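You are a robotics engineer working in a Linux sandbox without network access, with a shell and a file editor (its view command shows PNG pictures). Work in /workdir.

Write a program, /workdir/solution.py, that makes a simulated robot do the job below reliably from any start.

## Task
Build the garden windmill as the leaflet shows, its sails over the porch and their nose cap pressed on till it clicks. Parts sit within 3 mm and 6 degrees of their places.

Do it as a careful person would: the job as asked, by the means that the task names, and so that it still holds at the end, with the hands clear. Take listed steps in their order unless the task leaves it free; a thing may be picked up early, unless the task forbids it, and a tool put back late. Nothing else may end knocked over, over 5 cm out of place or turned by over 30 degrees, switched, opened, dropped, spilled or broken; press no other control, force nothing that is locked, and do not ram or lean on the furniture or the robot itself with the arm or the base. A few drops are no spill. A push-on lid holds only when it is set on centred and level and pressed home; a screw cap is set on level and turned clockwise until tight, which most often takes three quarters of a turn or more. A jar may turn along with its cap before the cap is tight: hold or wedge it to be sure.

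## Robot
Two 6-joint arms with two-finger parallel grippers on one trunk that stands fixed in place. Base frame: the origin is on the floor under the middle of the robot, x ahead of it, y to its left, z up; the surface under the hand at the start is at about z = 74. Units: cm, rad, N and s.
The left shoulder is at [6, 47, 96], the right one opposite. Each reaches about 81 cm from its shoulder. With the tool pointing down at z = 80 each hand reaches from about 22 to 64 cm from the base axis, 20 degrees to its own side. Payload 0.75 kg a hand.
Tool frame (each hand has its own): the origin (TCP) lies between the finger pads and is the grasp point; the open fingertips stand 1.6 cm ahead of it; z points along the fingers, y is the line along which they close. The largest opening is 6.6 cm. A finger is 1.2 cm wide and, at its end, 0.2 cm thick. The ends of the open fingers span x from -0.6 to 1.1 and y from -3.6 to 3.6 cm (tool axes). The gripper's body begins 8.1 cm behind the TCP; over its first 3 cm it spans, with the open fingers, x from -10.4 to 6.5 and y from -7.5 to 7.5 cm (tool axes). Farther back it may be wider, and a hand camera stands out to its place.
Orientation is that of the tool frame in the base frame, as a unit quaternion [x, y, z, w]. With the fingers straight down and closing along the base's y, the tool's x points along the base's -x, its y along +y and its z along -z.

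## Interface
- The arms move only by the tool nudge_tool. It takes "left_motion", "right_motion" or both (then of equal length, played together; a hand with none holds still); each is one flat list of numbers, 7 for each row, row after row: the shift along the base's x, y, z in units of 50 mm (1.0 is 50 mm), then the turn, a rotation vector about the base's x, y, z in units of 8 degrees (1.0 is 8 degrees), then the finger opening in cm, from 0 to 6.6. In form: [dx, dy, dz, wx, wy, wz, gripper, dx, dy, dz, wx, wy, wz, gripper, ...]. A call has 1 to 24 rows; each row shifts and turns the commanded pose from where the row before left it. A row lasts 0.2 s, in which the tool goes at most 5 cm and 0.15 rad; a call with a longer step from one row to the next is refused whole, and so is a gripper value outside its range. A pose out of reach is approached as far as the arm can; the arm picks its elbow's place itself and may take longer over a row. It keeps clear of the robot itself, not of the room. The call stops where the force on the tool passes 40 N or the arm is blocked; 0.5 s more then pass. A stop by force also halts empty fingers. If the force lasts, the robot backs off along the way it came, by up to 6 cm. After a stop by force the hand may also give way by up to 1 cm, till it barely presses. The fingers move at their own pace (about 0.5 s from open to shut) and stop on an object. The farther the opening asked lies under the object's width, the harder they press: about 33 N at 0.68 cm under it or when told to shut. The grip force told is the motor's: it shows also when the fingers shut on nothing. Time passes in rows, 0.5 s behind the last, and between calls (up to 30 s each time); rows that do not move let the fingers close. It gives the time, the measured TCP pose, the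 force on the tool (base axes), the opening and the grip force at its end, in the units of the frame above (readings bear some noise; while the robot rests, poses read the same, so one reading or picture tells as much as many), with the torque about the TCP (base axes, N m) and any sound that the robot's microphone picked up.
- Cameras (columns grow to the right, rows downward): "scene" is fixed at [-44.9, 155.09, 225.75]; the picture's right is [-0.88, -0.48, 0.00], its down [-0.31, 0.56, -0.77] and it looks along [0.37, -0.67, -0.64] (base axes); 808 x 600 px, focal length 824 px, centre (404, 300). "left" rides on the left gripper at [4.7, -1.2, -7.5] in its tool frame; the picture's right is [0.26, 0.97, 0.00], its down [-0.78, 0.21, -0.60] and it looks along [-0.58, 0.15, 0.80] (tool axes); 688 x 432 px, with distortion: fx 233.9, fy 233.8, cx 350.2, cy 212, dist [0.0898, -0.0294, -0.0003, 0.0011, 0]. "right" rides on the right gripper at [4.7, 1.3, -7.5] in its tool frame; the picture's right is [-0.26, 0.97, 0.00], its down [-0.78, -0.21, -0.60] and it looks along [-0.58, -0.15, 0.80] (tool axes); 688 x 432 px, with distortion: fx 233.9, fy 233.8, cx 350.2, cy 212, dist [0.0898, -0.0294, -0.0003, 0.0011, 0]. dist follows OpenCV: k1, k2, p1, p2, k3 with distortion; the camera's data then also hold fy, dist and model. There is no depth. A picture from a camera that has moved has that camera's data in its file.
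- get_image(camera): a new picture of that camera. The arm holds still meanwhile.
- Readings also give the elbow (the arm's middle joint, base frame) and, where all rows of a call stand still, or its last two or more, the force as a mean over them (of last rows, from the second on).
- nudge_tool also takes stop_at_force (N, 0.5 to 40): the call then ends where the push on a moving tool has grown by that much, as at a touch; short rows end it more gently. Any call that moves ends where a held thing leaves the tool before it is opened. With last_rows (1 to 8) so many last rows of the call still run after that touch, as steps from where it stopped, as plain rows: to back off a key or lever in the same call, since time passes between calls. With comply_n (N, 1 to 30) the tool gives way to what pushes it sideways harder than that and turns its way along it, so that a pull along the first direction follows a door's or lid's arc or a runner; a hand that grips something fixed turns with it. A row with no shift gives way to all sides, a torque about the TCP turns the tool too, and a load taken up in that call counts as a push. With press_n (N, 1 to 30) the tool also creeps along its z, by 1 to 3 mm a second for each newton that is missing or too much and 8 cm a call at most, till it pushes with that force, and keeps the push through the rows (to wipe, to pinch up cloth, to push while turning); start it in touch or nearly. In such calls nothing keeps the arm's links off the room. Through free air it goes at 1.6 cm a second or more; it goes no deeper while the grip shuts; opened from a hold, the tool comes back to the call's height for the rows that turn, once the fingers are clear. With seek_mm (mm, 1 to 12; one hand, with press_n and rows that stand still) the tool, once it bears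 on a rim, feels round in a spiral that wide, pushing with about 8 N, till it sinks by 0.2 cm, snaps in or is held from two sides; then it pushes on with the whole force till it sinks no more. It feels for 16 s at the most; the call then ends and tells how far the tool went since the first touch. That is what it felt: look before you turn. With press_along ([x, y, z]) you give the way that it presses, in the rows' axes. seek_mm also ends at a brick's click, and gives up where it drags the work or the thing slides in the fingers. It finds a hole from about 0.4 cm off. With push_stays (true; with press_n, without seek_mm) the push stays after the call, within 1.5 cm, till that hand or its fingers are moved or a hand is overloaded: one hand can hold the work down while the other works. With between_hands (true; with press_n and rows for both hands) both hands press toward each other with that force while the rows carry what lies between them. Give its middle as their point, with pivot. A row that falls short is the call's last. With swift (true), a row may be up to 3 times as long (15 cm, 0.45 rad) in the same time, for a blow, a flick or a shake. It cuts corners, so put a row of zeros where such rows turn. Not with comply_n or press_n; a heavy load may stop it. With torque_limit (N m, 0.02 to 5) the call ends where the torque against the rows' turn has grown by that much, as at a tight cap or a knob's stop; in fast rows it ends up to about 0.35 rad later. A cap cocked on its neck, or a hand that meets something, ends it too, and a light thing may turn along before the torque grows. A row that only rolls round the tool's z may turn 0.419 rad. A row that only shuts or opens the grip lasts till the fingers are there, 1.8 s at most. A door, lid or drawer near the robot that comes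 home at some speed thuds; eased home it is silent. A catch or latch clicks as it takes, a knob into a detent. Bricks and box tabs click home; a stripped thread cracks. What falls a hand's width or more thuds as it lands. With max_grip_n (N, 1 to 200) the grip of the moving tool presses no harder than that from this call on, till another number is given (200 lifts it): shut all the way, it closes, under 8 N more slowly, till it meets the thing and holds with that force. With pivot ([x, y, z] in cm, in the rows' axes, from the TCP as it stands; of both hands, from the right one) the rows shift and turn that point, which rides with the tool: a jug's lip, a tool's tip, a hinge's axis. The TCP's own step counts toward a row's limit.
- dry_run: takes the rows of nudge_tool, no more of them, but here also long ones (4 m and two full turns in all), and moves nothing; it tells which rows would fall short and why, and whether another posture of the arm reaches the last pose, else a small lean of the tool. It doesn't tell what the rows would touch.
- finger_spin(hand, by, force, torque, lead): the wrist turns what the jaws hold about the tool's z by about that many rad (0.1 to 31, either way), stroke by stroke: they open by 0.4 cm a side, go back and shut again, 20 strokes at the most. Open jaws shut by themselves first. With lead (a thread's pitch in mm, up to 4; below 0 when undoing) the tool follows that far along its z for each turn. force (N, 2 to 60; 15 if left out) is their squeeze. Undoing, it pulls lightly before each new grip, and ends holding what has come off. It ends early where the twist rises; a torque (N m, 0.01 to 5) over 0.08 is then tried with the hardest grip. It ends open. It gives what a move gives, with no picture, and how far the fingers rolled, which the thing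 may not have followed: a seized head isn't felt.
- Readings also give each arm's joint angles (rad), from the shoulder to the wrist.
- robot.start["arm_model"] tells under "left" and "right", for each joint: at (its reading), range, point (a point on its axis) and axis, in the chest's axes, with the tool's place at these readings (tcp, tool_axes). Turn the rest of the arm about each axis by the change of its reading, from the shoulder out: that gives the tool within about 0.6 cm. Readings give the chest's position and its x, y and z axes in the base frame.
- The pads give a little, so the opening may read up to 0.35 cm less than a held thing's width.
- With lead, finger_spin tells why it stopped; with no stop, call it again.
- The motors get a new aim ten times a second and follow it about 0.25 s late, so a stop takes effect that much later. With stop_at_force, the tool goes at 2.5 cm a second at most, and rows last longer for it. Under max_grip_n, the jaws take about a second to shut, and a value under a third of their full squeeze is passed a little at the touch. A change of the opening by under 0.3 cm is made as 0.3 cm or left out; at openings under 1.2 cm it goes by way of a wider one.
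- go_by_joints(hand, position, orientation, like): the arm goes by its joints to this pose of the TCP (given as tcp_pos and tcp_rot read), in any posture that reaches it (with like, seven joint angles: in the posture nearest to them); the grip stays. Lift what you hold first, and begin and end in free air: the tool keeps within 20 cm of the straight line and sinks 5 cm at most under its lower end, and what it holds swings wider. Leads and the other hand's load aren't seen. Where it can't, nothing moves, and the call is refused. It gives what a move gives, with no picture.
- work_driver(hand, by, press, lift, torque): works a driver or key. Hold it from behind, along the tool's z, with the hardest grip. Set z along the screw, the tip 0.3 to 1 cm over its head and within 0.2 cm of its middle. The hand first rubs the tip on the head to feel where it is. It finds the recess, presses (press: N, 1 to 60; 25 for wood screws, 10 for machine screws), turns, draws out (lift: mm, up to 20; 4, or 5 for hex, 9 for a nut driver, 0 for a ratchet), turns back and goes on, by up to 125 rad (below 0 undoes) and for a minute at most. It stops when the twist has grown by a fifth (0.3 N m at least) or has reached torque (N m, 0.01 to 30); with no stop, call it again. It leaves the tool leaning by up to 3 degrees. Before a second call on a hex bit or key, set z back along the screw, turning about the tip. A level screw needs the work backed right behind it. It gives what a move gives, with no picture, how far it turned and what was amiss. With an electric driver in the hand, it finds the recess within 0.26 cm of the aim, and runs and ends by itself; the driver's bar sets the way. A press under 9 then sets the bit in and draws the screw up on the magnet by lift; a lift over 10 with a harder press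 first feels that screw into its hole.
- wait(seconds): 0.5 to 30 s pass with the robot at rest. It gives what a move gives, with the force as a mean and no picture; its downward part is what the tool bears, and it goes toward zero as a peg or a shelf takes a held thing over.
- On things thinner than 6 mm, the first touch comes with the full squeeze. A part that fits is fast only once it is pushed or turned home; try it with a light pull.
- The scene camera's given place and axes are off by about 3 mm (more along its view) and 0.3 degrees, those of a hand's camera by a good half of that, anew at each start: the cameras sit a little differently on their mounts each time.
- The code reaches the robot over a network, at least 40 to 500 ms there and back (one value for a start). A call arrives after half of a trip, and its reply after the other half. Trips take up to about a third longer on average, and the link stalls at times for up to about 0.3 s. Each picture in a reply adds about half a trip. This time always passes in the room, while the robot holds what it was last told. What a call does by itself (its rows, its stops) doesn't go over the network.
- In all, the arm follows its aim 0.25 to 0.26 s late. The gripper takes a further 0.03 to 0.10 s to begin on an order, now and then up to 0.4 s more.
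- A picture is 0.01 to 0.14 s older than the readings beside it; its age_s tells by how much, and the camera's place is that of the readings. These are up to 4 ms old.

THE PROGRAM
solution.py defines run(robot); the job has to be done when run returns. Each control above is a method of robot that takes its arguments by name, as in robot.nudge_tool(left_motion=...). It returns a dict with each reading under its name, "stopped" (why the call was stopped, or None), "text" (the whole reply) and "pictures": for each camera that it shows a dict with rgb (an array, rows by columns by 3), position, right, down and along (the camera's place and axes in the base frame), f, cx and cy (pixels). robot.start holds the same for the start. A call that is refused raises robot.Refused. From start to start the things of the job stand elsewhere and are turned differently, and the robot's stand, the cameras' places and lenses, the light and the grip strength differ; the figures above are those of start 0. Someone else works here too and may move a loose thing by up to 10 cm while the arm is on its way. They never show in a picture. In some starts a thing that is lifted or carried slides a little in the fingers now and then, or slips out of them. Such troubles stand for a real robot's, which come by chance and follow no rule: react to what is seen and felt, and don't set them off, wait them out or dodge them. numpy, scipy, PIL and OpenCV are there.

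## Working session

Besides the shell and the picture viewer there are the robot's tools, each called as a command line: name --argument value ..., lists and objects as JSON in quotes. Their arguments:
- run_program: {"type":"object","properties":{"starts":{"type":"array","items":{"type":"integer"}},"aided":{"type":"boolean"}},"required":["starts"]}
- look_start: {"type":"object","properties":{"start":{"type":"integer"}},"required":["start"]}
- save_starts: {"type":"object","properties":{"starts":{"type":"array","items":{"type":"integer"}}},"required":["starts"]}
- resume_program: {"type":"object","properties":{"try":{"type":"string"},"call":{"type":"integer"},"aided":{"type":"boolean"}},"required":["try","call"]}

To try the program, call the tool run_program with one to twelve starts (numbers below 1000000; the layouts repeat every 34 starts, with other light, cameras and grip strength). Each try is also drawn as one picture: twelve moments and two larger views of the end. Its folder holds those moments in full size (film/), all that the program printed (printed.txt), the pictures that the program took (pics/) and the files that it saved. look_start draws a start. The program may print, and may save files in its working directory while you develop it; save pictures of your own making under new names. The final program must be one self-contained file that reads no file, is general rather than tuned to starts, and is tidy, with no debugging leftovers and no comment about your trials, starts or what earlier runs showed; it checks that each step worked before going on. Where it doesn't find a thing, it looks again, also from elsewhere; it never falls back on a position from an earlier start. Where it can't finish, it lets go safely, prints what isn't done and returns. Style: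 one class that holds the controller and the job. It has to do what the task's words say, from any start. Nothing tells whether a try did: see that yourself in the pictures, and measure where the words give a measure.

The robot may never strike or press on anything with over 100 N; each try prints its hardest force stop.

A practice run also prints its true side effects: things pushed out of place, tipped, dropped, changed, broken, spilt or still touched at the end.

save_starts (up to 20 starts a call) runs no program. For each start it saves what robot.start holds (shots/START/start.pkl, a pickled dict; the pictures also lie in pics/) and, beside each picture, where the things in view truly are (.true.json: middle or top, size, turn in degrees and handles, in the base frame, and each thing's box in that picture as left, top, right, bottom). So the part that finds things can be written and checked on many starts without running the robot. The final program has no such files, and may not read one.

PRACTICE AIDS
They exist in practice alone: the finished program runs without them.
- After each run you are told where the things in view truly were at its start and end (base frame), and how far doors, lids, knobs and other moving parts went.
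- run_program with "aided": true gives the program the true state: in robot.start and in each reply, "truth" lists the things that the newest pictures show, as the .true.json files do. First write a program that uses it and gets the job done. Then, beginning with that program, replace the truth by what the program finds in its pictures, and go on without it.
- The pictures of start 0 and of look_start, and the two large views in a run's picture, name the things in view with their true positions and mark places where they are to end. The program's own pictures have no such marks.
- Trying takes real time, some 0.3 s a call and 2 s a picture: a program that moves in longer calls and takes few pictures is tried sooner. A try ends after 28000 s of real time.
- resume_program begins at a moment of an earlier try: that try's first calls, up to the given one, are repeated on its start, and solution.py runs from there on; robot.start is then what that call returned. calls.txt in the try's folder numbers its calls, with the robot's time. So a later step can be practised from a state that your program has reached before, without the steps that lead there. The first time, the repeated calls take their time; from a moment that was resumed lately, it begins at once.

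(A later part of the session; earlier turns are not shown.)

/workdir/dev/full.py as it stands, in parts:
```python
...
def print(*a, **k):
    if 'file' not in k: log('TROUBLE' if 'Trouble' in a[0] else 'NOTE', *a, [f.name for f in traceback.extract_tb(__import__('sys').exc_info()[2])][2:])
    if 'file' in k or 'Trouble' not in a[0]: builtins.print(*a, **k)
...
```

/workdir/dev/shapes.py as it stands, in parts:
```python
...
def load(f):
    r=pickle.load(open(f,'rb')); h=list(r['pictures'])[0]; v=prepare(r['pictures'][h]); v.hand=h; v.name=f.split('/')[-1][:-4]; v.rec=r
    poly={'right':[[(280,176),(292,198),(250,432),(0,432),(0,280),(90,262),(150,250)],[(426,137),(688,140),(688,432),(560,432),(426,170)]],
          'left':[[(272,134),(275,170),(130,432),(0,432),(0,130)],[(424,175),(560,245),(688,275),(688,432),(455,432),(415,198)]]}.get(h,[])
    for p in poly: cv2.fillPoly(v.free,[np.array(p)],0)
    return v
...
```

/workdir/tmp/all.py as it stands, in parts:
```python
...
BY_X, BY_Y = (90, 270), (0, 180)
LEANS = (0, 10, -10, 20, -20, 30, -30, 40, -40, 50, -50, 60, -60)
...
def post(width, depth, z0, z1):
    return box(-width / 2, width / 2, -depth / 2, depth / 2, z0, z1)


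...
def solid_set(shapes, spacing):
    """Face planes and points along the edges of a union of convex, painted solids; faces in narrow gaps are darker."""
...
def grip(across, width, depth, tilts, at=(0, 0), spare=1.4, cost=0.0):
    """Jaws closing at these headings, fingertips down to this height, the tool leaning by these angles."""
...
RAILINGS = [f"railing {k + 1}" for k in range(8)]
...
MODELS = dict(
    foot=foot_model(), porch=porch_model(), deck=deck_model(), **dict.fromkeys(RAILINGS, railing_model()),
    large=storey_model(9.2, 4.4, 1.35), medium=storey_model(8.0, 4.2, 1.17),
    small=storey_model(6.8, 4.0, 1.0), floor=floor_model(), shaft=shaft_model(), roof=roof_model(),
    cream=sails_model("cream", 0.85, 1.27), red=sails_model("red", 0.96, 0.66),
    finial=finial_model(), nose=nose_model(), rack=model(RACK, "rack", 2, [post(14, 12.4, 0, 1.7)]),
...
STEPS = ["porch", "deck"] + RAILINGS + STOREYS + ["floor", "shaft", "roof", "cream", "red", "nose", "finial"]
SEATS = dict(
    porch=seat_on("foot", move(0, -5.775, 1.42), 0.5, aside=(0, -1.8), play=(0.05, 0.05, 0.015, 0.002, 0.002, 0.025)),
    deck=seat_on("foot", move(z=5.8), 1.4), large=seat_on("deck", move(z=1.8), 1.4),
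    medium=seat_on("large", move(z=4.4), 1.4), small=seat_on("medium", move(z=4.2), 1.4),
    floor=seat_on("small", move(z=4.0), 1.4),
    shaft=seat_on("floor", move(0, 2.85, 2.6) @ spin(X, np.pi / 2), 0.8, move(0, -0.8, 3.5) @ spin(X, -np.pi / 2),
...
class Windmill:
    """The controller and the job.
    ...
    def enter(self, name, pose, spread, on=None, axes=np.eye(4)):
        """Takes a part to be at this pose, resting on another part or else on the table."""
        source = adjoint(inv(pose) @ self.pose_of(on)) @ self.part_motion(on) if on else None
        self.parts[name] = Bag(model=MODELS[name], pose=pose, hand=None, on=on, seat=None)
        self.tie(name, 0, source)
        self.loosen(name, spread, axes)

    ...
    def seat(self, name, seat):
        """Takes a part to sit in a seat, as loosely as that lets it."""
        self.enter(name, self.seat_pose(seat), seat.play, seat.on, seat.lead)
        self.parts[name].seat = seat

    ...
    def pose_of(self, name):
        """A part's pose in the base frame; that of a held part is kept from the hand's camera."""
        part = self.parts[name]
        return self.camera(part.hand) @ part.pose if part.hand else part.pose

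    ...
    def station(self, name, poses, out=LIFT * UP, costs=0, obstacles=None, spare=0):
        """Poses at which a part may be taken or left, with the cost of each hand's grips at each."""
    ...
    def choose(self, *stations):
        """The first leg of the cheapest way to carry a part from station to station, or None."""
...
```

```bash
cd /workdir && cat dev/mock.py && cat dev/mk.sh dev/mockall.sh && cat dev/full.py && cat dev/debug.py
```

```text
"""mock.py LAYOUT... : runs solution.py's run() on a kinematic stand-in, no vision, no physics"""
import os; os.environ.setdefault('OPENBLAS_NUM_THREADS','1')
import sys,pickle,glob,time
L=pickle.load(open('/workdir/tmp/layouts.pkl','rb'))
def go(s):
    d='/workdir/runs/mock_start%d'%s; os.makedirs(d,exist_ok=True); os.chdir(d)
    for f in glob.glob('*'): os.remove(f)
    G={}; exec(compile(open('/workdir/solution.py').read(),'/workdir/solution.py','exec'),G); globals().update({k:v for k,v in G.items() if k not in('L','go','print')})
    W=G['Windmill']; start=pickle.load(open(f'/workdir/shots/{s}/start.pkl','rb')); box=Bag(grip=None,n=0,seat=None)
    class Robot:
        class Refused(Exception): pass
        def __init__(r):
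            r.start=start; r.q={h:np.delete(start['arm_model'][h]['at'],2)*JOINT_SIGNS[h] for h in HANDS}; r.aim=dict(r.q); r.w=dict.fromkeys(HANDS,6.6)
        def to(r,h,aim):
            r.aim[h]=aim
            for _ in range(4): q=r.q[h]; r.q[h]=np.clip(q,aim-(box.w.aims(h,q,1)-q),aim-(box.w.aims(h,q,-1)-q))
        def reply(r):
            box.n+=1; o=dict(stopped=None,text='click' if length(box.w.arms['left'].push[:3])>15 else 'time')
            for h in HANDS: o.update({h+'_joint angles':np.insert(r.q[h]*JOINT_SIGNS[h],2,0),h+'_tcp_pos':place_of(SHOULDERS[h]@joint_frames(r.q[h])[-1]),h+'_grip_width':r.w[h],h+'_wrist_force':[0]*3,h+'_moment':[0]*3})
            return o
        def nudge_tool(r,**k):
            for h in HANDS:
                rows=np.reshape(k.get(h+'_motion',[]),(-1,7)); assert len(rows)<=24
                for row in rows:
                    assert length(row[:3])<=1 and length(row[3:6])*8*DEG<=.15 and 0<=row[6]<=6.6,row
                    p=joint_frames(r.aim[h])[-1]; p[:3,3]+=row[:3]*5; p[:3,:3]=Rotation.from_rotvec(row[3:6]*8*DEG).as_matrix()@p[:3,:3]
                    r.to(h,solve_joints(p)); r.w[h]=row[6] or (r.w[h] if box.w.arms[h].load else box.grip.width-.1)
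            return r.reply()
        def go_by_joints(r,hand,like,**k):
            q0=r.q[hand]; r.to(hand,np.delete(like,2)*JOINT_SIGNS[hand]); w=box.w
            if box.seat:
                z0,z1=[(inv(w.entry(box.seat))@w.tool(hand,q)@w.hold(hand)@box.seat.lead)[Z,3] for q in (q0,r.q[hand])]
                if z1<0: r.q[hand]=q0+(r.q[hand]-q0)*max(z0,0)/(max(z0,0)-z1)
            return r.reply()
        def wait(r,**k): return r.reply()
    def take_stock(w):
        box.w=w; P,w.table=L[s]
        for n,(p,on) in P.items(): w.enter(n,p,[.05]*3+[.005]*3); w.parts[n].on=on
        if 'nose' not in P: w.enter('nose',upright(30,-30,TABLE,0),[.05]*6)
        for n in RAILINGS+['shaft']: w.parts[n].seat=HOLDERS[n]
        for h in HANDS: w.arms[h].view=develop(start['pictures'][h]); w.arms[h].view.hand=h
    def look(w,hand,**k): box.n+=1; G['R'].n+=1; return Bag(found=list(w.parts),fits={},pose=w.camera(hand))
    reach=W.reach_for
    def reach_for(w,name,hand,grip,*a): box.grip=grip; return reach(w,name,hand,grip,*a)
    low=W.lower
    def lower(w,hand,seat,*a):
        box.seat=seat
        try: return low(w,hand,seat,*a)
        finally: box.seat=None
    W.lower=lower
    W.take_stock,W.look,W.reach_for=take_stock,look,reach_for
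    import io,contextlib
    t=time.time()
    with contextlib.redirect_stdout(io.StringIO()): G['run'](Robot())
    pass; text=open('log.txt').read()
    print(s,'calls',box.n,'%.0fs'%(time.time()-t),'carries',text.count(' plan '),'slides',text.count(' slide '),'missing',[n for n in STEPS if not box.w.mounted(n)][-4:],[l[:170] for l in text.split('\n') if 'FAIL' in l or 'TROUBLE' in l or 'Error' in l][:2],text.count('TROUBLE'),flush=True)
for s in sys.argv[1:]: go(int(s))
#!/bin/sh
# mk.sh [extra files]: solution.py = src + extras
cd /workdir && cat src/*.py "$@" > solution.py && python -c "import ast;ast.parse(open('/workdir/solution.py').read())"
#!/bin/sh
# mockall.sh [layouts]: two at a time
cd /workdir; [ $# = 0 ] && set -- $(seq 0 33)
echo "$@" | tr ' ' '\n' | xargs -P 2 -n 1 timeout 900 python dev/mock.py 2>&1 | grep -v '\^\^' | cut -c1-420 > tmp/mock.txt; sort -n tmp/mock.txt

_advance = Windmill.advance
def advance(w, n): save(w, n); return _advance(w, n)
Windmill.advance = advance
_place = Windmill.place_foot
def place(w): save(w, 'site'); return _place(w)
Windmill.place_foot = place
import builtins
def print(*a, **k):
    if 'file' not in k: log('TROUBLE' if 'Trouble' in a[0] else 'NOTE', *a, [f.name for f in traceback.extract_tb(__import__('sys').exc_info()[2])][2:])
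    if 'file' in k or 'Trouble' not in a[0]: builtins.print(*a, **k)
def run(robot):
    w = begin(robot)
    try: w.build()
    except Exception as e: log('FAIL', e, traceback.format_exc()[-900:])
    save(w, 'end')

# ---- dev harness
import pickle, time, os, traceback
np.set_printoptions(precision=2, suppress=True, linewidth=220)
class Counted:
    def __init__(s, r, n=0): s.r, s.n, s.start, s.Refused, s.last = r, n, r.start, r.Refused, r.start
    truth = (); watch = ()
    def __getattr__(s, k):
        def f(**kw):
            s.n += 1
            out = getattr(s.r, k)(**kw)
            if k != 'get_image': s.last = out
            elif 'truth' in out: s.truth = out['truth']
            for l in out['text'].split('\n'):
                if k != 'get_image' and not l.startswith(('time', 'left_', 'right_', 'chest', 'left joints', 'right joints', 'stops so far')): log('NOTE', l[:160])
            return out
        return f
LOG = open('log.txt', 'w'); R = None
def log(*a):
    print(R.n if R else 0, *[('%.2f' % x if isinstance(x, float) else x) for x in a], file=LOG, flush=True)
Windmill.trace = lambda s, *a: (a[0] != 'cand' or R.n > 40) and log(*a)
_look, _snap = Windmill.look, Windmill.snap
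def look(w, hand, *a, **k):
    v = _look(w, hand, *a, **k); v.pose = w.camera(hand)
    pts = [(n, visible_edges(v, w.scene_of(v, n)).pixels.astype(np.float32), f.quality) for n, f in v.fits.items() if f]
    pickle.dump(dict(pts=pts, pose=v.pose, f=v.f, centre=v.centre, light=v.light, hand=hand, arm=Bag(**{**vars(w.arms[hand]),'view':None}), free=cv2.imencode('.png', v.free)[1],
                     parts={n: w.pose_of(n) for n in w.parts}), open('v%04d.pkl' % R.n, 'wb'))
    log('  look', hand, ' '.join('%s:%d' % (n[:3] + n[8:], f.quality * 100) for n, f in v.fits.items() if f))
    for n in R.watch:
        if n in w.parts and R.truth:
            m = w.parts[n].model; c = apply(w.pose_of(n), [(m.low + m.high) / 2])[0]; t = min(R.truth, key=lambda t: length(t['centre'] - c))
            if length(t['centre'] - c) < 2.5: log('    true', t['name'][-8:], t['centre'], t['yaw'], t['tilt'], t['foot_top_z'], 'err', c - t['centre'])
    return v
def snap(w, hand):
    v = _snap(w, hand); cv2.imwrite('v%04d.jpg' % R.n, v.rgb[..., ::-1], [cv2.IMWRITE_JPEG_QUALITY, 95, cv2.IMWRITE_JPEG_SAMPLING_FACTOR, cv2.IMWRITE_JPEG_SAMPLING_FACTOR_444]); return v
Windmill.look, Windmill.snap = look, snap
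_edge = Windmill.edge_to; EDGE = open('edge.txt', 'w')
def edge(w, hand, joints, *a):
    arm = w.arms[hand]; start, before = arm.joints.copy(), arm.aim.copy(); out = _edge(w, hand, joints, *a)
    print(R.n, hand, (arm.load or 'none').split()[0], traceback.extract_stack()[-2].name, *['%.5f' % x for x in np.r_[start, joints, arm.joints, before, arm.aim, R.last[hand + '_wrist_force'], R.last[hand + '_moment']]], file=EDGE, flush=True); return out
Windmill.edge_to = edge
_drive = Windmill.drive; PUSH = open('push.txt', 'w')
def drive(w, **aims):
    try: return _drive(w, **aims)
    finally:
        for h in aims:
            a = w.arms[h]
            if a.push.any(): print(R.n, h, *['%.4f' % x for x in np.r_[a.joints, np.array(aims[h])[-1], a.push, R.last[h + '_wrist_force'], R.last[h + '_moment']]], file=PUSH, flush=True)
Windmill.drive = drive
def save(w, tag):
    d = {k: v for k, v in vars(w).items() if k != 'robot' and not callable(v)}
    d['parts'] = {n: Bag(**{**vars(p), 'model': None, 'seat': p.seat and next((('SEATS', k) for k in SEATS if SEATS[k] is p.seat), 'HOLDERS')}) for n, p in w.parts.items()}
    pickle.dump((R.n, d), open('state%04d.pkl' % R.n, 'wb')); log('=====', tag, 'cpu', round(time.process_time()))
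def begin(robot, resume=None):
    global R
    R = Counted(robot)
    if not resume or 'arm_model' in robot.start and robot.start.get('time', 1) == 0: return Windmill(R)
    if isinstance(resume, list):
        def miss(f):
            arms = pickle.load(open(f, 'rb'))[1]['arms']
            if 'left_tcp_pos' in robot.start: return sum(length(place_of(SHOULDERS[h] @ joint_frames(arms[h].joints)[-1]) - robot.start[h + '_tcp_pos']) for h in HANDS)
            return sum(length(place_of(SHOULDERS[h] @ joint_frames(arms[h].joints)[-1] @ arms[h].told_mount) - p['position']) for h, p in robot.start['pictures'].items() if h in HANDS)
        resume = min(['/workdir/runs/%s_start%s/state%04d.pkl' % (*r.split('_')[:2], int(r.split('_')[2])) for r in resume], key=miss)
    R.which = int(resume.split('_start')[1].split('/')[0])
    w = Windmill.__new__(Windmill); R.n, d = pickle.load(open(resume, 'rb')); vars(w).update(d); w.robot = R
    w.failures = getattr(w, 'failures', [])
    for a in w.arms.values(): a.push = np.resize(a.push, 6)
    for n, p in w.parts.items():
        if hasattr(p, 'seated'): p.seat = 'SEATS' if p.seated else 'HOLDERS' if p.on in FIXTURES else None; del p.seated
        p.model, p.seat = MODELS[n], p.seat and (SEATS[p.seat[1]] if isinstance(p.seat, tuple) else globals()[p.seat][n])
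    return w
```

```bash
cd /workdir && cat src/c_arm.py && cat dev/lib.py | head -80 && cat dev/ed.py
```

```text
# ---------------------------------------------------------------- the arm

SHOULDERS = dict(left=move(6, 47, 96), right=move(6, -47, 96))
JOINT_SIGNS = dict(left=np.array([-1, 1, 1, -1, 1, -1]), right=np.ones(6))
JOINT_AXES = (Z, Y, Y, Z, Y, Z)
LINKS = (move(), move(), move(5.955, 0, 30), move(z=30), move(), move(z=19.97))
JOINT_LOW = np.array([-2.0, -0.9, 0.45, -2.95, 0.28, -2.95])
JOINT_HIGH = np.array([2.0, 1.22, 2.75, 2.95, 2.0, 2.95])
REACH = 60.0
STIFFNESS = np.array([175, 400, 330, 57, 150, 12.7]) * 100  # of the joints, in N cm for each rad
RUN_UP = np.array([4, 8, 10, 10, 10, 10]) / 1000  # the least run over which a joint takes up its friction
PARKED = np.array([0.0, -0.45, 1.9, 0.0, 1.2, 0.0])
PLATFORM = solid_set([(box(-25, 17.9, -62, 62, 76.8, 84.1), "iron"), (box(-99, -8, -30, 30, 84, 199), "iron")]
                     + [(box(-2, 14, y - 8, y + 8, 83, 101), "iron") for y in (47, -47)], 50)


def joint_frames(joints):
    """The frame behind each joint, from the shoulder; the last is the tool's."""
    frames = [np.eye(4)]
    for j in range(6):
        frames.append(frames[-1] @ LINKS[j] @ spin(JOINT_AXES[j], joints[..., j]))
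    return frames[1:]


def solve_joints(pose):
    """Joint angles for tool poses given from the shoulder; out of reach, the arm comes out straight."""
    x, y, z = np.moveaxis(place_of(pose) - 19.97 * pose[..., :3, Z], -1, 0)
    upper, crook = np.hypot(5.955, 30), np.arctan2(5.955, 30)
    bend = np.arccos(np.clip((x * x + y * y + z * z - upper ** 2 - 900) / (60 * upper), -1, 1))
    waist = np.arctan2(y, x)
    lift = np.arctan2(np.hypot(x, y), z) - np.arctan2(30 * np.sin(bend), upper + 30 * np.cos(bend)) - crook
    wrist = spin(Y, -lift - bend - crook) @ spin(Z, -waist) @ pose
    return np.stack([waist, lift, bend + crook, np.arctan2(wrist[..., Y, Z], wrist[..., X, Z]),
                     np.arccos(np.clip(wrist[..., Z, Z], -1, 1)), np.arctan2(wrist[..., Z, Y], -wrist[..., Z, X])], -1)


def joint_motion(joints, axes):
    """How each joint moves axes that ride with the tool and are given from the shoulder."""
    frames = joint_frames(joints)
    return np.transpose([adjoint(inv(axes) @ frame)[:, 3 + axis] for frame, axis in zip(frames, JOINT_AXES)])


def tool_steps(track):
    """The shifts and turns of the tool from each posture to the next."""
    poses = joint_frames(track)[-1]
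    turns = Rotation.from_matrix(poses[1:, :3, :3] @ np.swapaxes(poses[:-1, :3, :3], 1, 2))
    return np.diff(place_of(poses), axis=0), turns.as_rotvec()


def strides(track, shift, turn):
    """How many steps of at most this shift and turn it takes from each posture to the next."""
    shifts, turns = tool_steps(track)
    return np.max([length(shifts) / shift, length(turns) / turn, np.abs(np.diff(track, axis=0)).max(1) / turn], axis=0)


def resample(track, marks, wanted):
    """A track whose rows lie at these marks, interpolated at others."""
    return np.transpose([np.interp(wanted, marks, column) for column in np.transpose(track)])


def joint_room(joints):
    """How far the joint nearest to an end of its working range is from it."""
    return np.minimum(joints - JOINT_LOW, JOINT_HIGH - joints).min(-1)


def aims_for(joints, ways, push):
    """The aims that bring the joints there against gravity and friction, the pads bearing with a force and moment.

    Each joint comes the way given; a way of 0 leaves it at rest.
    """
    frames = joint_frames(joints)
    elbow, wrist, pads = place_of(frames[2]), place_of(frames[3]), place_of(frames[5] @ PAD)
    hand = place_of(frames[5] @ move(-1.5, 0, -10.5)) - wrist
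    weight = 0.081 * elbow + 0.119 * wrist + 0.074 * hand
    shoulder, roll, pitch = ((np.cross(lever, -UP) * frames[j][..., :3, JOINT_AXES[j]]).sum(-1)
                             for j, lever in ((1, weight), (3, 0.074 * hand), (4, 0.074 * hand)))
    sag = np.stack(np.broadcast_arrays(0, 3 + 2.95 * shoulder, 6.5, 9 * roll, 6 * pitch, 0), -1)
    play = np.stack(np.broadcast_arrays(3.2, 10.3 + 1.5 * shoulder, 8.5, 4, 4, 4), -1)
    torques = np.stack([((np.cross(pads - place_of(frame), push[:3]) + push[3:]) * frame[..., :3, axis]).sum(-1)
                        for frame, axis in zip(frames, JOINT_AXES)], -1)
    return joints + (ways * play - sag) / 1000 + torques / STIFFNESS


FINGER = np.array([(x, 0.11 * (1.4 - z) + outer * thickness, z) for outer in (0, 1) for x, z, thickness in (
    (-0.1, 1.55, 0.25), (0.92, 1.55, 0.25), (2.3, -5.2, 2.1), (-2.6, -5.2, 2.1))])
KNUCKLE = prism([(1.9, -3.6), (2.8, -4.8), (2.8, -5.5), (2.2, -7.3), (-2.2, -7.3), (-2.7, -5.3)], 0.65, 3.0)
JAW = solid_set([(FINGER + np.sign(FINGER - (0.4, 0, 0)) * (0.08, 0, 0.08), "hole"), (KNUCKLE, "hole")], 50)
FINGER_POINTS = np.vstack([FINGER, solid_set([(FINGER, "iron")], 0.7).points, KNUCKLE,
                           np.linspace(FINGER[4:6].mean(0), FINGER[6:].mean(0), 8)])
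HAND_BALLS = np.array(
    [(0, y, -9.9, 2.0) for y in (-5.8, -3, 0, 3, 5.8)] + [(5.0, y, -8.6, 1.7) for y in (-1.2, 1.2)]
    + [(3, 0, -10.5, 2.2), (-4.5, 0, -12.5, 2.6)] + [(-8, y, z, 2.7) for y in (-1, 1) for z in (-10.6, -13)]
    + [(x, y, -8.9, 0.9) for x in (-0.9, 0.9) for y in (-6.8, 6.8)] + [(-3, 0, -9.7, 1.8)]
    + [(0, 0, z, 3.6) for z in (-13, -16.5, -20)])
FOREARM_BALLS = np.array([(0, 0, z, 3.6) for z in np.arange(-30, 0, 4.3)])


def jaw_points(points, opening):
    """Points of one finger, put on both at this opening, in the tool's axes."""
    return np.vstack([(points + (0, opening / 2, 0)) * (1, side, 1) for side in (1, -1)])


def hand_balls(opening, spare=0):
    """Centres and radii of balls that stand for the gripper and a margin round it, in the tool's axes."""
    fingers = jaw_points(FINGER_POINTS, opening)
    margins = (0.06 + 0.02 * spare) * (1.55 - fingers[:, Z])
    return np.vstack([np.c_[fingers, margins], HAND_BALLS + (0, 0, 0, 0.5 + 0.15 * spare)])


def finger_balls(opening):
    """A few balls that enclose the fingers."""
    return np.array([(0, side * (opening / 2 + y), z, radius) for side in (1, -1)
                     for y, z, radius in ((0.2, 0.6, 1.2), (0.8, -2, 2), (1.6, -5.5, 2.9))])


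def drawn_back(tools, out, distance):
    """Tool poses moved midway between this direction and their own way back."""
    return shifted(tools, distance * unit(unit(out) - tools[..., :3, Z]))


def drag_way(here, there):
    """The first few stances by which the foot is dragged toward another.

    In a turn on the spot its friction would twist the jaws open, so it is kept sliding to and fro while it turns.
    """
    change = stance_change(here, there)
    count = int(max(length(change[:2]) / 3.5, abs(change[2]) / 0.13)) + 1
    sway = np.sqrt(max(0, (18 * change[2]) ** 2 - length(change[:2]) ** 2)) / count / 2
    shares, sides = (np.arange(count) + 0.5) / count, (-1.0) ** np.arange(count)
    between = np.outer(shares, change) + np.outer(sides, sway * unit(np.cross(change + 0.01, UP)))
    return here + np.vstack([0 * change, between, change])[:8]


def fits_in(offsets, blur):
    """The chance that a part goes into its opening when it is this far off."""
    return (0.5 - 0.5 * np.tanh((np.abs(offsets) - 0.07) / blur)).prod(-1)


def load_balls(thing, pose):
    """Points on and in a thing at this pose, as balls of no size."""
    points = np.vstack([thing.bulk.corners, thing.bulk.points])
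    points = np.vstack([points, thing.middle + (points[::3] - thing.middle) * (0.5, 0.5, 1)])
    return np.c_[apply(pose, points), np.zeros(len(points))]


def gaps(centres, radii, obstacles, far=3.0):
    """For each set of balls, how near it comes to a (solids, pose) of the list; at most `far`."""
    gap = np.full(len(centres), far)
    low, high = centres - (radii + far)[:, None], centres + (radii + far)[:, None]
    lowest, highest = low.min(1), high.max(1)
    for solids, pose in obstacles:
        corners = apply(pose, solids.corners)
        sets = np.flatnonzero(((highest > corners.min(0)) & (lowest < corners.max(0))).all(-1))
        rows, balls = np.nonzero(((high[sets] > corners.min(0)) & (low[sets] < corners.max(0))).all(-1))
        if len(rows):
            distances = distance_to(solids, apply(inv(pose), centres[sets[rows], balls]))
            np.minimum.at(gap, sets[rows], distances - radii[balls])
    return gap


import os
os.environ.setdefault('OPENBLAS_NUM_THREADS','1')
import glob,pickle,time,sys,json
exec(compile(''.join(open(f).read() for f in sorted(glob.glob(os.environ.get('SRC','/workdir/src')+'/*.py'))),'/workdir/tmp/all.py','exec'))
open('/workdir/tmp/all.py','w').write(''.join(open(f).read() for f in sorted(glob.glob(os.environ.get('SRC','/workdir/src')+'/*.py'))))
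np.set_printoptions(precision=2,suppress=True,linewidth=200)
def sdir(s): return glob.glob(f'/workdir/runs/01[567]_start{s}')[0]
def sheet(ims,cols,size,name='/workdir/tmp/a.png'):
    out=[]
    for im in ims:
        s=min(size[0]/im.shape[1],size[1]/im.shape[0]); im=cv2.resize(im,None,fx=s,fy=s,interpolation=cv2.INTER_AREA)
        out.append(cv2.copyMakeBorder(im,0,max(0,size[1]-im.shape[0]),0,max(0,size[0]-im.shape[1]),0)[:size[1],:size[0]])
    while len(out)%cols: out.append(np.zeros_like(out[0]))
    cv2.imwrite(name,np.vstack([np.hstack(out[i:i+cols]) for i in range(0,len(out),cols)]))
def draw(rgb,pts,box=None,scale=2,label=''):
    """pts: list of (pixels, weights)"""
    if box is None: box=np.array([0,0,rgb.shape[1],rgb.shape[0]])
    box=np.array(box)
    im=cv2.resize(rgb[box[1]:box[3],box[0]:box[2],::-1],None,fx=scale,fy=scale,interpolation=cv2.INTER_CUBIC)
    for uv,w in pts:
        for i,p in enumerate((uv-box[:2]+.5)*scale-.5):
            cv2.circle(im,tuple(int(round(v*16)) for v in p),16,(255,255,0) if w is None or w[i]>0.25 else (255,0,255),-1,cv2.LINE_AA,4)
    cv2.putText(im,label,(4,18),0,.6,(0,255,0),2)
    return im
TRUE={'windmill foot':'foot','porch':'porch','stage deck':'deck','white railing':'railing','large thatched storey':'large','medium thatched storey':'medium','small thatched storey':'small','green cap floor':'floor','windshaft':'shaft','cap roof':'roof','cream sail pair':'cream','red sail pair':'red','red finial':'finial','yellow nose cap':'nose','nose cap':'nose'}
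class Fake:
    def __init__(s,n):
        s.start=pickle.load(open(f'/workdir/shots/{n}/start.pkl','rb')); s.k={'left':0,'right':0}; s.n=n; s.truth={}
    def get_image(s,camera):
        r=pickle.load(open(f'{sdir(s.n)}/{camera}{s.k[camera]}.pkl','rb')); s.k[camera]+=1
        for t in r['truth']:
            s.truth[TRUE.get(t['name'],t['name'])]=upright(*t['centre'][:2],t['foot_top_z'][0],t['yaw']*DEG)
            if t['name'] not in TRUE: s.other=t
        return r
def overlay(w,v,scale=2,box=None,label='',names=None):
    pts=[]; v.pose=w.camera(v.hand,v.joints)
    for n in names or w.parts:
        e=visible_edges(v,w.scene_of(v,n))
        if len(e.pixels)>3: pts.append((e.pixels,edge_strength(v,e,1).max(1)))
    return draw(v.rgb,pts,box,scale,label)
def state(run,call=None):
    d='/workdir/runs/'+run.replace('_','_start'); f=d+'/state%04d.pkl'%call if call else sorted(glob.glob(d+'/state*.pkl'))[-1]
    w=Windmill.__new__(Windmill); n,d=pickle.load(open(f,'rb')); vars(w).update(d)
    w.failures = getattr(w, 'failures', [])
    for a in w.arms.values(): a.push = np.resize(a.push, 6)
    for n, p in w.parts.items():
        if hasattr(p, 'seated'): p.seat = 'SEATS' if p.seated else 'HOLDERS' if p.on in FIXTURES else None; del p.seated
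        p.model, p.seat = MODELS[n], p.seat and (SEATS[p.seat[1]] if isinstance(p.seat, tuple) else globals()[p.seat][n])
    return w
def why(w,st,show=10):
    names=[next((n for n,m in MODELS.items() if m.bulk is o[0]),'?') for o in st.obstacles]
    for i in np.argsort(st.table.ravel())[:show]:
        h,k,g=np.unravel_index(i,st.table.shape); G=st.thing.grips[g]; hand=HANDS[h]
        if np.isinf(st.table[h,k,g]): break
        Q=w.joints_for(hand,drawn_back(st.tools[k,g],st.out,np.array([0,.4,1])[:,None]*STAND_OFF))
        c={n:w.clearance(hand,Q,hand_balls(G.opening),o,True).min() for n,o in [('-',[]),('self',[(st.thing.bulk,st.poses[k])])]+[(n,[o]) for n,o in zip(names,st.obstacles)]}
        n=min(c,key=c.get); print(hand,k,'w',G.width,'tilt',round(np.arcsin(G.pose[Z,X])/DEG),'cost %.2f'%st.table[h,k,g],n,round(c[n],2),Q[0])
def saved(f):
    """a view and a stand-in belief from a saved look"""
    if '/' not in f: r,c=f.rsplit('_',1); f='/workdir/runs/%s/v%04d.pkl'%(r.replace('_','_start'),int(c))
    d=pickle.load(open(f,'rb')); rgb=np.ascontiguousarray(cv2.imread(f[:-3]+'jpg')[...,::-1])
    v=Bag(rgb=rgb,f=d['f'],centre=d['centre'],pose=d['pose'],light=d['light'],hand=d['hand'],free=cv2.imdecode(d['free'],0),arm=d['arm'],parts=d['parts'],q={n:q for n,_,q in d['pts']},
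          tone=tones(cv2.GaussianBlur(rgb.astype(np.float32),(0,0),0.6)),plain=cv2.GaussianBlur(plain_tones(rgb),(0,0),0.6))
    v.whole=cv2.erode((rgb.max(2)>0).astype(np.uint8),np.ones((9,9)),borderValue=0)
    v.jaws=[(JAW,inv(v.arm.mount)@np.diag([1,s,1,1])@move(y=v.arm.width/2)) for s in (1,-1)]
    v.wood=likeness(v,v.tone,np.array(PAINTS['table']),np.float32(1))
    w=Windmill.__new__(Windmill); w.parts={n:Bag(model=MODELS[n],pose=p,hand=None) for n,p in d['parts'].items()}; w.random=np.random.default_rng(0)
    return w,v
def grips(w,st):
  for k in range(min(len(st.poses),4)):
    print(k,place_of(st.poses[k]),*[[(G.width,round(np.arcsin(G.pose[Z,X])/DEG)) for g,G in enumerate(st.thing.grips) if np.isfinite(st.table[h,k,g]) and w.has_room(st,h,k,g)][:12] for h in (0,1)])
def st0(run):
    d='/workdir/runs/'+run.replace('_','_start'); f=sorted(glob.glob(d+'/state*.pkl'))[0]
    w=Windmill.__new__(Windmill); n,d=pickle.load(open(f,'rb')); vars(w).update(d)
    for n, p in w.parts.items(): p.model, p.seat = MODELS[n], p.seat and (SEATS[p.seat[1]] if isinstance(p.seat, tuple) else globals()[p.seat][n])
    return w
def topmap(w,scale=5,label=''):
    im=np.full((int(80*scale),int(150*scale),3),255,np.uint8)
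    px=lambda p:np.c_[(75-p[:,1])*scale,(92-p[:,0])*scale].astype(np.int32)
    cv2.polylines(im,[px(apply(w.table,np.array([(1,1,0),(1,-1,0),(-1,-1,0),(-1,1,0)])*TABLE_HALF))],True,(0,0,0))
import re
def sub(f,old,new,count=1):
    p='/workdir/src/'+f+'.py' if '/' not in f else f; s=open(p).read()
    assert old in s, (f,old[:70])
    open(p,'w').write(s.replace(old,new) if count==0 else s.replace(old,new,count))
def put(f,new,after=None):
    """replace (or insert after `after`) each def in `new`"""
    p='/workdir/src/'+f+'.py'; s=open(p).read()
    ind=re.match(r'\n*( *)',new).group(1)
    def span(name):
        m=re.search(r'^(%s@\w+\n)?%sdef %s\(.*?(?=^%s\S|^\S|\Z)'%(ind,ind,name,ind),s,re.S|re.M)
        return m and m.span()
    for m in re.finditer(r'^(?:%s@\w+\n)?%sdef (\w+)\(.*?(?=^%s\S|\Z)'%(ind,ind,ind),new,re.S|re.M):
        name=m.group(1); body=m.group(0).rstrip()+('\n\n' if ind else '\n\n\n'); sp=span(name)
        if sp: s=s[:sp[0]]+body+s[sp[1]:]
        else:
            e=span(after)[1] if after else len(s); s=s[:e]+body+s[e:]
        after=name
    open(p,'w').write(s)
def drop(f,name,ind='    '):
    p='/workdir/src/'+f+'.py'; s=open(p).read()
    m=re.search(r'^(%s@\w+\n)?%sdef %s\(.*?(?=^%s\S|^\S|\Z)'%(ind,ind,name,ind),s,re.S|re.M)
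    open(p,'w').write(s[:m.start()]+s[m.end():])
```

```bash
cd /workdir && ls runs | grep mock | wc -l; ls runs/mock_start1 | head; du -sh runs; df -h . | tail -1; free -m
```

```text
34
edge.txt
log.txt
push.txt
state0000.pkl
6.2G	runs
/dev/vda        252G  8.0G   74G  10% /
               total        used        free      shared  buff/cache   available
Mem:            3987         414        3412          13         444        3572
Swap:              0           0           0
```

```bash
cd /workdir && cat > dev/retake.py <<'EOF'
"""which railings can be gripped again on the finished mill"""
exec(open('/workdir/dev/lib.py').read())
def endstate(d):
    f=sorted(glob.glob(d+'/v*.pkl'))[-1]; p=pickle.load(open(f,'rb'))['parts']
    s=int(d.split('start')[1])%34
    w=Windmill(Bag(start=pickle.load(open(f'/workdir/shots/{s}/start.pkl','rb'))))
    for n,pose in p.items(): w.enter(n,pose,[.05]*3+[.005]*3)
    for n in STEPS: w.seat(n,SEATS[n])
    w.table=pickle.load(open('/workdir/tmp/layouts.pkl','rb'))[s][1]
    return w
if __name__=='__main__':
    m=MODELS['railing 1']; g0=list(m.grips)
    sets=dict(now=g0, faces=grip(BY_Y,.5,2.6,(50,-50,60,-60,70,-70,80,-80)), ends=grip(BY_X,5.4,2.6,(50,-50,60,-60,70,-70,80,-80),spare=.8),
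      poke=grip(range(0,360,30),0.0,2.7,LEANS+(70,-70),at=(0,0),spare=0))
    for d in sorted(glob.glob('/workdir/runs/05[345]_start*'))[:int(sys.argv[1])]:
        w=endstate(d); out=[]
        for k,g in sets.items():
            m.grips=g; r=''
            for n in RAILINGS:
                st=w.station(n,w.pose_of(n)[None])
                if k=='poke': st.thing=Bag(grips=g,bulk=solid_set([(post(.1,.1,0,.1),'red')],9))
                r+='+' if w.choose(st,st) else '.'
            out.append(k+' '+r)
        print(d[-12:],*out,flush=True)
EOF
time python dev/retake.py 36
```

```text
053_start181 now ......+. faces ..++.++. ends ++..+++. poke ++++++++
053_start182 now ..+..... faces ..++++.. ends +..+++++ poke ++++++++
053_start183 now ..+..... faces ..++++.. ends +..+++++ poke ++++++++
053_start184 now ..+...+. faces ..+..++. ends ++..++++ poke ++++++++
053_start185 now ..+...+. faces ..+.+++. ends +..+++++ poke ++++++++
053_start186 now ..+...+. faces ..++.++. ends ++.++++. poke ++++++++
053_start187 now ..+...+. faces ..+..++. ends ++.+++++ poke ++++++++
053_start188 now ..+...+. faces ..+.++.. ends ..+++.++ poke ++++++++
053_start189 now ........ faces ..++++.. ends +.++++++ poke ++++++++
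053_start190 now ..+...+. faces ..+++++. ends +..+++++ poke ++++++++
053_start191 now ..+...+. faces ..++.++. ends +..+++++ poke ++++++++
053_start192 now ..+...+. faces ..+.+++. ends ++..+++. poke ++++++++
054_start193 now ..+..... faces ..++++.. ends +..++++. poke ++++++++
054_start194 now ......+. faces ...+..+. ends ++..+++. poke ++.+++++
054_start195 now ......+. faces ...++.+. ends ++..++++ poke ++.+++++
054_start196 now ..+..... faces ..+++++. ends +..+++++ poke ++++++++
054_start197 now ..+...+. faces ..+..++. ends ++.+++++ poke ++++++++
054_start198 now ......+. faces ...++++. ends +..+++++ poke ++++++++
054_start199 now ..+...+. faces ..++.++. ends +..++..+ poke ++++++++
054_start200 now ..+...+. faces ..++.++. ends ++.++++. poke ++++++++
054_start201 now ..+...+. faces ..+..++. ends ++.+++++ poke ++++++++
054_start202 now ..+..... faces ..++++.. ends +..+++++ poke ++++++++
054_start203 now ..+...+. faces ..+.+++. ends +...+.++ poke ++++++++
054_start204 now ..+...+. faces ..++.++. ends ++.+++++ poke ++++++++
055_start205 now ........ faces ....+... ends .+++..++ poke ++++++++
055_start206 now ..+...+. faces ..++.+.. ends +..+++++ poke ++++++++
055_start207 now ......+. faces ..++.++. ends ++..+++. poke ++++++++
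055_start208 now ..+..... faces ..++++.. ends +..++++. poke ++++++++
055_start209 now ..+...+. faces ..+..++. ends ++.++.++ poke ++++++++
055_start210 now ..+...+. faces ..+.+++. ends ++..+++. poke ++++++++
055_start211 now ......+. faces ...++.+. ends .++.+++. poke ++++++++
055_start212 now ..+...+. faces ..+.+++. ends +..++.++ poke ++++++++
055_start213 now ..+...+. faces ..++.++. ends ++.++++. poke ++++++++
055_start214 now ........ faces ....+... ends ..++..++ poke ++++++++
055_start215 now ..+..... faces ..+.++.. ends ..++..++ poke .+++++++
055_start216 now ..+...+. faces ..++.++. ends ++.++++. poke ++++++++
real	0m56.346s
user	0m56.182s
sys	0m0.081s
```

```bash
cd /workdir && grep -n "def search\b\|def search(" -A48 src/d_vision.py && grep -n "def templates" -A32 src/d_vision.py && grep -n "def level_axes\|def standing\|def stance_of\|def yaw_of" -A6 src/*.py
```

```text
195:def search(views, thing, rest, random, allowed):
196-    """The likeliest poses of a thing on the table by its colours, each with the pictures that show it best."""
197-    template = templates(thing, rest)
198-    marks = template[template[..., 8 if template[..., 8].any() else 7] > 0]
199-    typical = marks[marks[:, 6].argsort()[[len(marks) // 3, len(marks) * 5 // 6]]]
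200-    seeds, scores = [np.zeros((0, 3))], [np.zeros(0)]
201-    for view in views:
202-        like = np.maximum(*(gloss_likeness(view, view.tone[::2, ::2], mark[3:6], mark[6]) for mark in typical))
203-        like = (like - view.ground[::2, ::2]) * view.unclaimed[::2, ::2]
204-        pixels = np.argwhere(like > 0.1)[:, ::-1] * 2
205-        pixels = pixels[allowed(on_level(view, pixels, TABLE + marks[:, Z].mean()))]
206-        if not len(pixels):
207-            continue
208-        _, cell, crowd = np.unique(pixels // 24 @ (1, 99), return_inverse=True, return_counts=True)
209-        chance = like[pixels[:, 1] // 2, pixels[:, 0] // 2].astype(float) ** 2 / np.sqrt(crowd[cell])
210-        count = min(8 * len(pixels), 800 + 3000 // len(views))
211-        pixels = pixels[random.choice(len(pixels), count, p=chance / chance.sum())]
212-        mark, yaw = marks[random.integers(len(marks), size=count), None, :3], random.uniform(-np.pi, np.pi, count)
213-        places = on_level(view, pixels, TABLE + mark[:, 0, Z]) - apply(spin(Z, yaw), mark)[:, 0]
214-        seeds.append(np.c_[places[:, :2], yaw])
215-        scores.append(np.where(allowed(places), match(view, template, standing(seeds[-1]), 3), -1))
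216-    seeds = np.vstack(seeds)[np.argsort(-np.concatenate(scores))]
217-    spread = np.array([0.5 + 0.15 * thing.radius, 0.5 + 0.15 * thing.radius, 0.12 + 1 / thing.radius])
218-
219-    def shown(view, spot):
220-        return lookup(view.unclaimed, project(view, apply(inv(view.pose) @ standing(spot), template[0, :, :3]))).mean()
221-
222-    def size_in(view, spot):
223-        return shown(view, spot) / length(place_of(view.pose - standing(spot)))
224-
225-    while len(seeds):
226-        near = length(seeds[:, :2] - seeds[0, :2]) < 2 + 0.6 * thing.radius
227-        spots, seeds = seeds[near][:6], seeds[~near]
228-        nearest = sorted(views, key=lambda view: -size_in(view, spots[0]))[:3]
229-        for scale in (1, 0.8, 0.6, 0.4, 0.3, 0.2, 0.12, 0.07):
230-            tries = np.repeat(spots[:max(1, round(6 * scale))], 20, axis=0)
231-            tries[1:] += random.normal(size=tries[1:].shape) * spread * scale
232-            tries = np.vstack([tries, spots[0] + np.outer(np.arange(1, 8), (0, 0, np.pi / 4))])
233-            score = sum(match(view, template, standing(tries)) for view in nearest)
234-            spots = tries[np.argsort(-score)]
235-        yield Bag(score=score.max() / (0.3 + sum(shown(view, spots[0]) for view in nearest)),
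236-                  pose=standing(spots[0]) @ rest, views=[view for view in nearest if shown(view, spots[0]) > 0.25])
237-
238-
239-def all_pixels(rows, columns):
240-    return np.argwhere(np.ones((rows, columns)))[:, ::-1]
241-
242-
243-def as_expected(view, bodies):
148:def templates(thing, rest=np.eye(4)):
149-    """For each line of sight, points on and around a thing that rests so.
150-
151-    A row holds the point, the thing's colour there or next to it, how much that surface faces the light,
152-    whether the point is on the thing, and whether it bears the key paint.
153-    """
154-    key = rest.round(2).tobytes()
155-    if key not in thing.templates:
156-        corners, rows, random = apply(rest, thing.corners), [], np.random.default_rng(0)
157-        middle = (corners.min(0) + corners.max(0)) / 2
158-        for sight in SIGHTS:
159-            eye = move(*(middle + (30 + thing.radius) * sight)) @ spin(Z, np.arctan2(sight[Y], sight[X]))
160-            eye = eye @ spin(Y, np.arccos(sight[Z]) + np.pi)
161-            flat = project(Bag(f=1, centre=0), apply(inv(eye), corners))
162-            step = np.sqrt(np.ptp(flat, axis=0).prod()) / 36
163-            halo = round(0.012 / step) + 1
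164-            grid = np.stack(np.meshgrid(*(np.arange(low - 2 * halo * step, high + 2 * halo * step, step)
165-                                          for low, high in zip(flat.min(0), flat.max(0))), [1.0]), -1)
166-            hit = cast([(thing, inv(eye) @ rest)], grid.reshape(-1, 3))
167-            away, nearest = distance_transform_edt(hit.body.reshape(grid.shape[:2]) < 0, return_indices=True)
168-            away, nearest = away.ravel(), np.ravel_multi_index(nearest, away.shape).ravel()
169-            used = np.flatnonzero((away == 0) | ((away > halo) & (away <= 2 * halo)))
170-            colours, facing = shaded(hit, eye[Z, :3])
171-            _, group, sizes = np.unique(hit.paint[used] @ (1, 1e3, 1e6) + 0.5 * (facing[used] > 0.5),
172-                                        return_inverse=True, return_counts=True)
173-            share = np.cumsum(sizes[np.sort(group)] ** -0.5)
174-            order = np.lexsort((random.random(len(used)), group))
175-            drawn = used[order[np.searchsorted(share, (np.arange(120) + 0.5) / 120 * share[-1])]]
176-            source = nearest[drawn]
177-            rows.append(np.c_[apply(eye, grid.reshape(-1, 3)[drawn] * hit.depth[source, None]), colours[source],
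178-                              facing[source], away[drawn] == 0, (hit.paint[drawn] == PAINTS[thing.key]).all(1)])
179-        thing.templates[key] = np.array(rows, np.float32)
180-    return thing.templates[key]
src/a_geom.py:65:def yaw_of(pose):
src/a_geom.py-66-    return np.arctan2(pose[..., Y, X], pose[..., X, X])
src/a_geom.py-67-
src/a_geom.py-68-
src/a_geom.py:69:def level_axes(pose):
src/a_geom.py-70-    """The base frame's axes at a pose's place, given from that pose."""
src/a_geom.py-71-    return inv(pose) @ move(*place_of(pose))
src/a_geom.py-72-
src/a_geom.py-73-
src/a_geom.py:74:def stance_of(pose):
src/a_geom.py-75-    """The x, y and yaw of a pose that stands on the table."""
src/a_geom.py-76-    return np.array([pose[X, 3], pose[Y, 3], yaw_of(pose)])
src/a_geom.py-77-
src/a_geom.py-78-
src/a_geom.py:79:def standing(stance):
src/a_geom.py-80-    return upright(stance[..., 0], stance[..., 1], TABLE, stance[..., 2])
src/a_geom.py-81-
src/a_geom.py-82-
src/a_geom.py-83-def stance_change(start, end):
src/a_geom.py-84-    change = end - start
src/a_geom.py-85-    change[..., 2] = (change[..., 2] + np.pi) % (2 * np.pi) - np.pi
```

```bash
cd /workdir && sed -n 80,140p dev/lib.py; grep -n "TROUBLE" runs/055_start206/log.txt | cut -c1-150 | head -20; cat dev/drops.py
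```

```text
    cv2.polylines(im,[px(apply(w.table,np.array([(1,1,0),(1,-1,0),(-1,-1,0),(-1,1,0)])*TABLE_HALF))],True,(0,0,0))
    cv2.line(im,(0,int((92-17.8)*scale)),(im.shape[1],int((92-17.8)*scale)),(255,0,0))
    for n in sorted(w.parts,key=lambda n:w.pose_of(n)[2,3]):
        for c,_ in MODELS[n].bulk.shapes:
            h=cv2.convexHull(px(apply(w.pose_of(n),c))); cv2.fillConvexPoly(im,h,[min(255,v)*.9 for v in PAINTS[MODELS[n].key][::-1]]); cv2.polylines(im,[h],True,(0,0,0))
    cv2.putText(im,label,(4,18),0,.6,(0,0,255),2)
    return im
def rawpic(run,call):
    d='/workdir/runs/'+run.replace('_','_start'); jp=sorted(glob.glob(d+'/v*.jpg')); js=[f for f in sorted(glob.glob(d+'/pics/*.json'),key=lambda f:int(f.split('/')[-1].split('_')[0])) if 'true' not in f and not f.split('/')[-1].startswith('000')]
    f=js[jp.index(d+'/v%04d.jpg'%call)]; p=json.load(open(f)); p['rgb']=cv2.imread(f[:-4]+'png')[...,::-1].copy(); return f.split('_')[-1][:-5],p
def feed(w,run,call):
    hand,p=rawpic(run,call); w.robot=Bag(get_image=lambda camera:dict(pictures={hand:p})); return hand
def resume(run,call):
    """belief as after the look at this call (means only)"""
    d='/workdir/runs/'+run.replace('_','_start'); w=state(run,max(int(f[-8:-4]) for f in glob.glob(d+'/state*') if int(f[-8:-4])<=call))
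    for f in sorted(glob.glob(d+'/v*.pkl')):
        if call-30<int(f[-8:-4])<=call:
            v=pickle.load(open(f,'rb'))
            for n,p in v['parts'].items(): w.parts[n].pose=p
            for k in ('base','offsets','mount','sway','joints','width'): setattr(w.arms[v['hand']],k,getattr(v['arm'],k))
    return w
642:918 TROUBLE Trouble with the red: the move was cut short (stopped in row 22 (right hand): the held thing left the tool; the commanded pose is now 
657:950 TROUBLE Trouble with the red: the red is not where it was. ['advance', '<genexpr>', 'carry', 'take', 'reach_for']
668:965 TROUBLE Trouble with the red: the red is not where it was. ['advance', '<genexpr>', 'carry', 'take', 'reach_for']
677:1002 TROUBLE Trouble with the red: the red is nowhere to be seen. []
685:1038 TROUBLE Trouble with the red: the red is nowhere to be seen. []
695:1075 TROUBLE Trouble with the red: the red is nowhere to be seen. []
711:1114 TROUBLE Trouble with the red: the red is not where it was. ['advance', '<genexpr>', 'carry', 'take', 'reach_for']
1116:1641 TROUBLE Trouble with the finial: the red is nowhere to be seen. []
1124:1684 TROUBLE Trouble with the finial: the red is nowhere to be seen. []
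1139:1723 TROUBLE Trouble with the finial: the red is nowhere to be seen. []
1146:1772 TROUBLE Trouble with the finial: the red is nowhere to be seen. []
1154:1824 TROUBLE Trouble with the finial: the red is nowhere to be seen. []
1164:1867 TROUBLE Trouble with the finial: the red is nowhere to be seen. []
1176:1910 TROUBLE Trouble with the finial: the red is nowhere to be seen. []
1193:1951 TROUBLE Trouble with the finial: the red is nowhere to be seen. []
1201:1988 TROUBLE Trouble with the finial: the red is nowhere to be seen. []
1211:2027 TROUBLE Trouble with the finial: the red is nowhere to be seen. []
1225:2070 TROUBLE Trouble with the finial: the red is nowhere to be seen. []
1233:2109 TROUBLE Trouble with the finial: the red is nowhere to be seen. []
DR = np.random.default_rng(); PLAN = {n: DR.choice(['hover', 'above', 'way'], p=[.45, .3, .25]) for n in ['deck', 'large', 'medium', 'small', 'floor', 'roof', 'cream', 'red'] if DR.random() < 0.33}
def spill(w, hand, when):
    a = w.arms[hand]
    if a.load and PLAN.get(a.load) == when:
        del PLAN[a.load]; log('DROP', a.load, when, place_of(w.pose_of(a.load)), w.pose_of(a.load)[Z, Z])
        try: w.set_jaws(hand, min(a.width + 1.0, WIDEST))
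        finally: a.width = 0
        raise RuntimeError('forced drop')
_hover, _follow = Windmill.hover, Windmill.follow
def hover(w, hand, seat, *a):
    if seat.on and not seat.yields: spill(w, hand, 'above')
    if seat.on and PLAN.get(w.arms[hand].load) == 'hover' and not seat.yields:
        w.glide(hand, w.over_seat(hand, seat, np.r_[DR.normal(size=2) * 0.2, seat.rim + 0.4])); spill(w, hand, 'hover')
    return _hover(w, hand, seat, *a)
def follow(w, hand, postures, pace):
    n = w.arms[hand].load
    if pace == 2.5 and n in PLAN and (PLAN[n] == 'way' or n in SAILS):
        PLAN[n] = 'way'; _follow(w, hand, postures[:max(2, int(len(postures) * DR.uniform(0.15, 0.8)))], pace); spill(w, hand, 'way')
    return _follow(w, hand, postures, pace)
Windmill.hover, Windmill.follow = hover, follow
PATIENCE = 5
```

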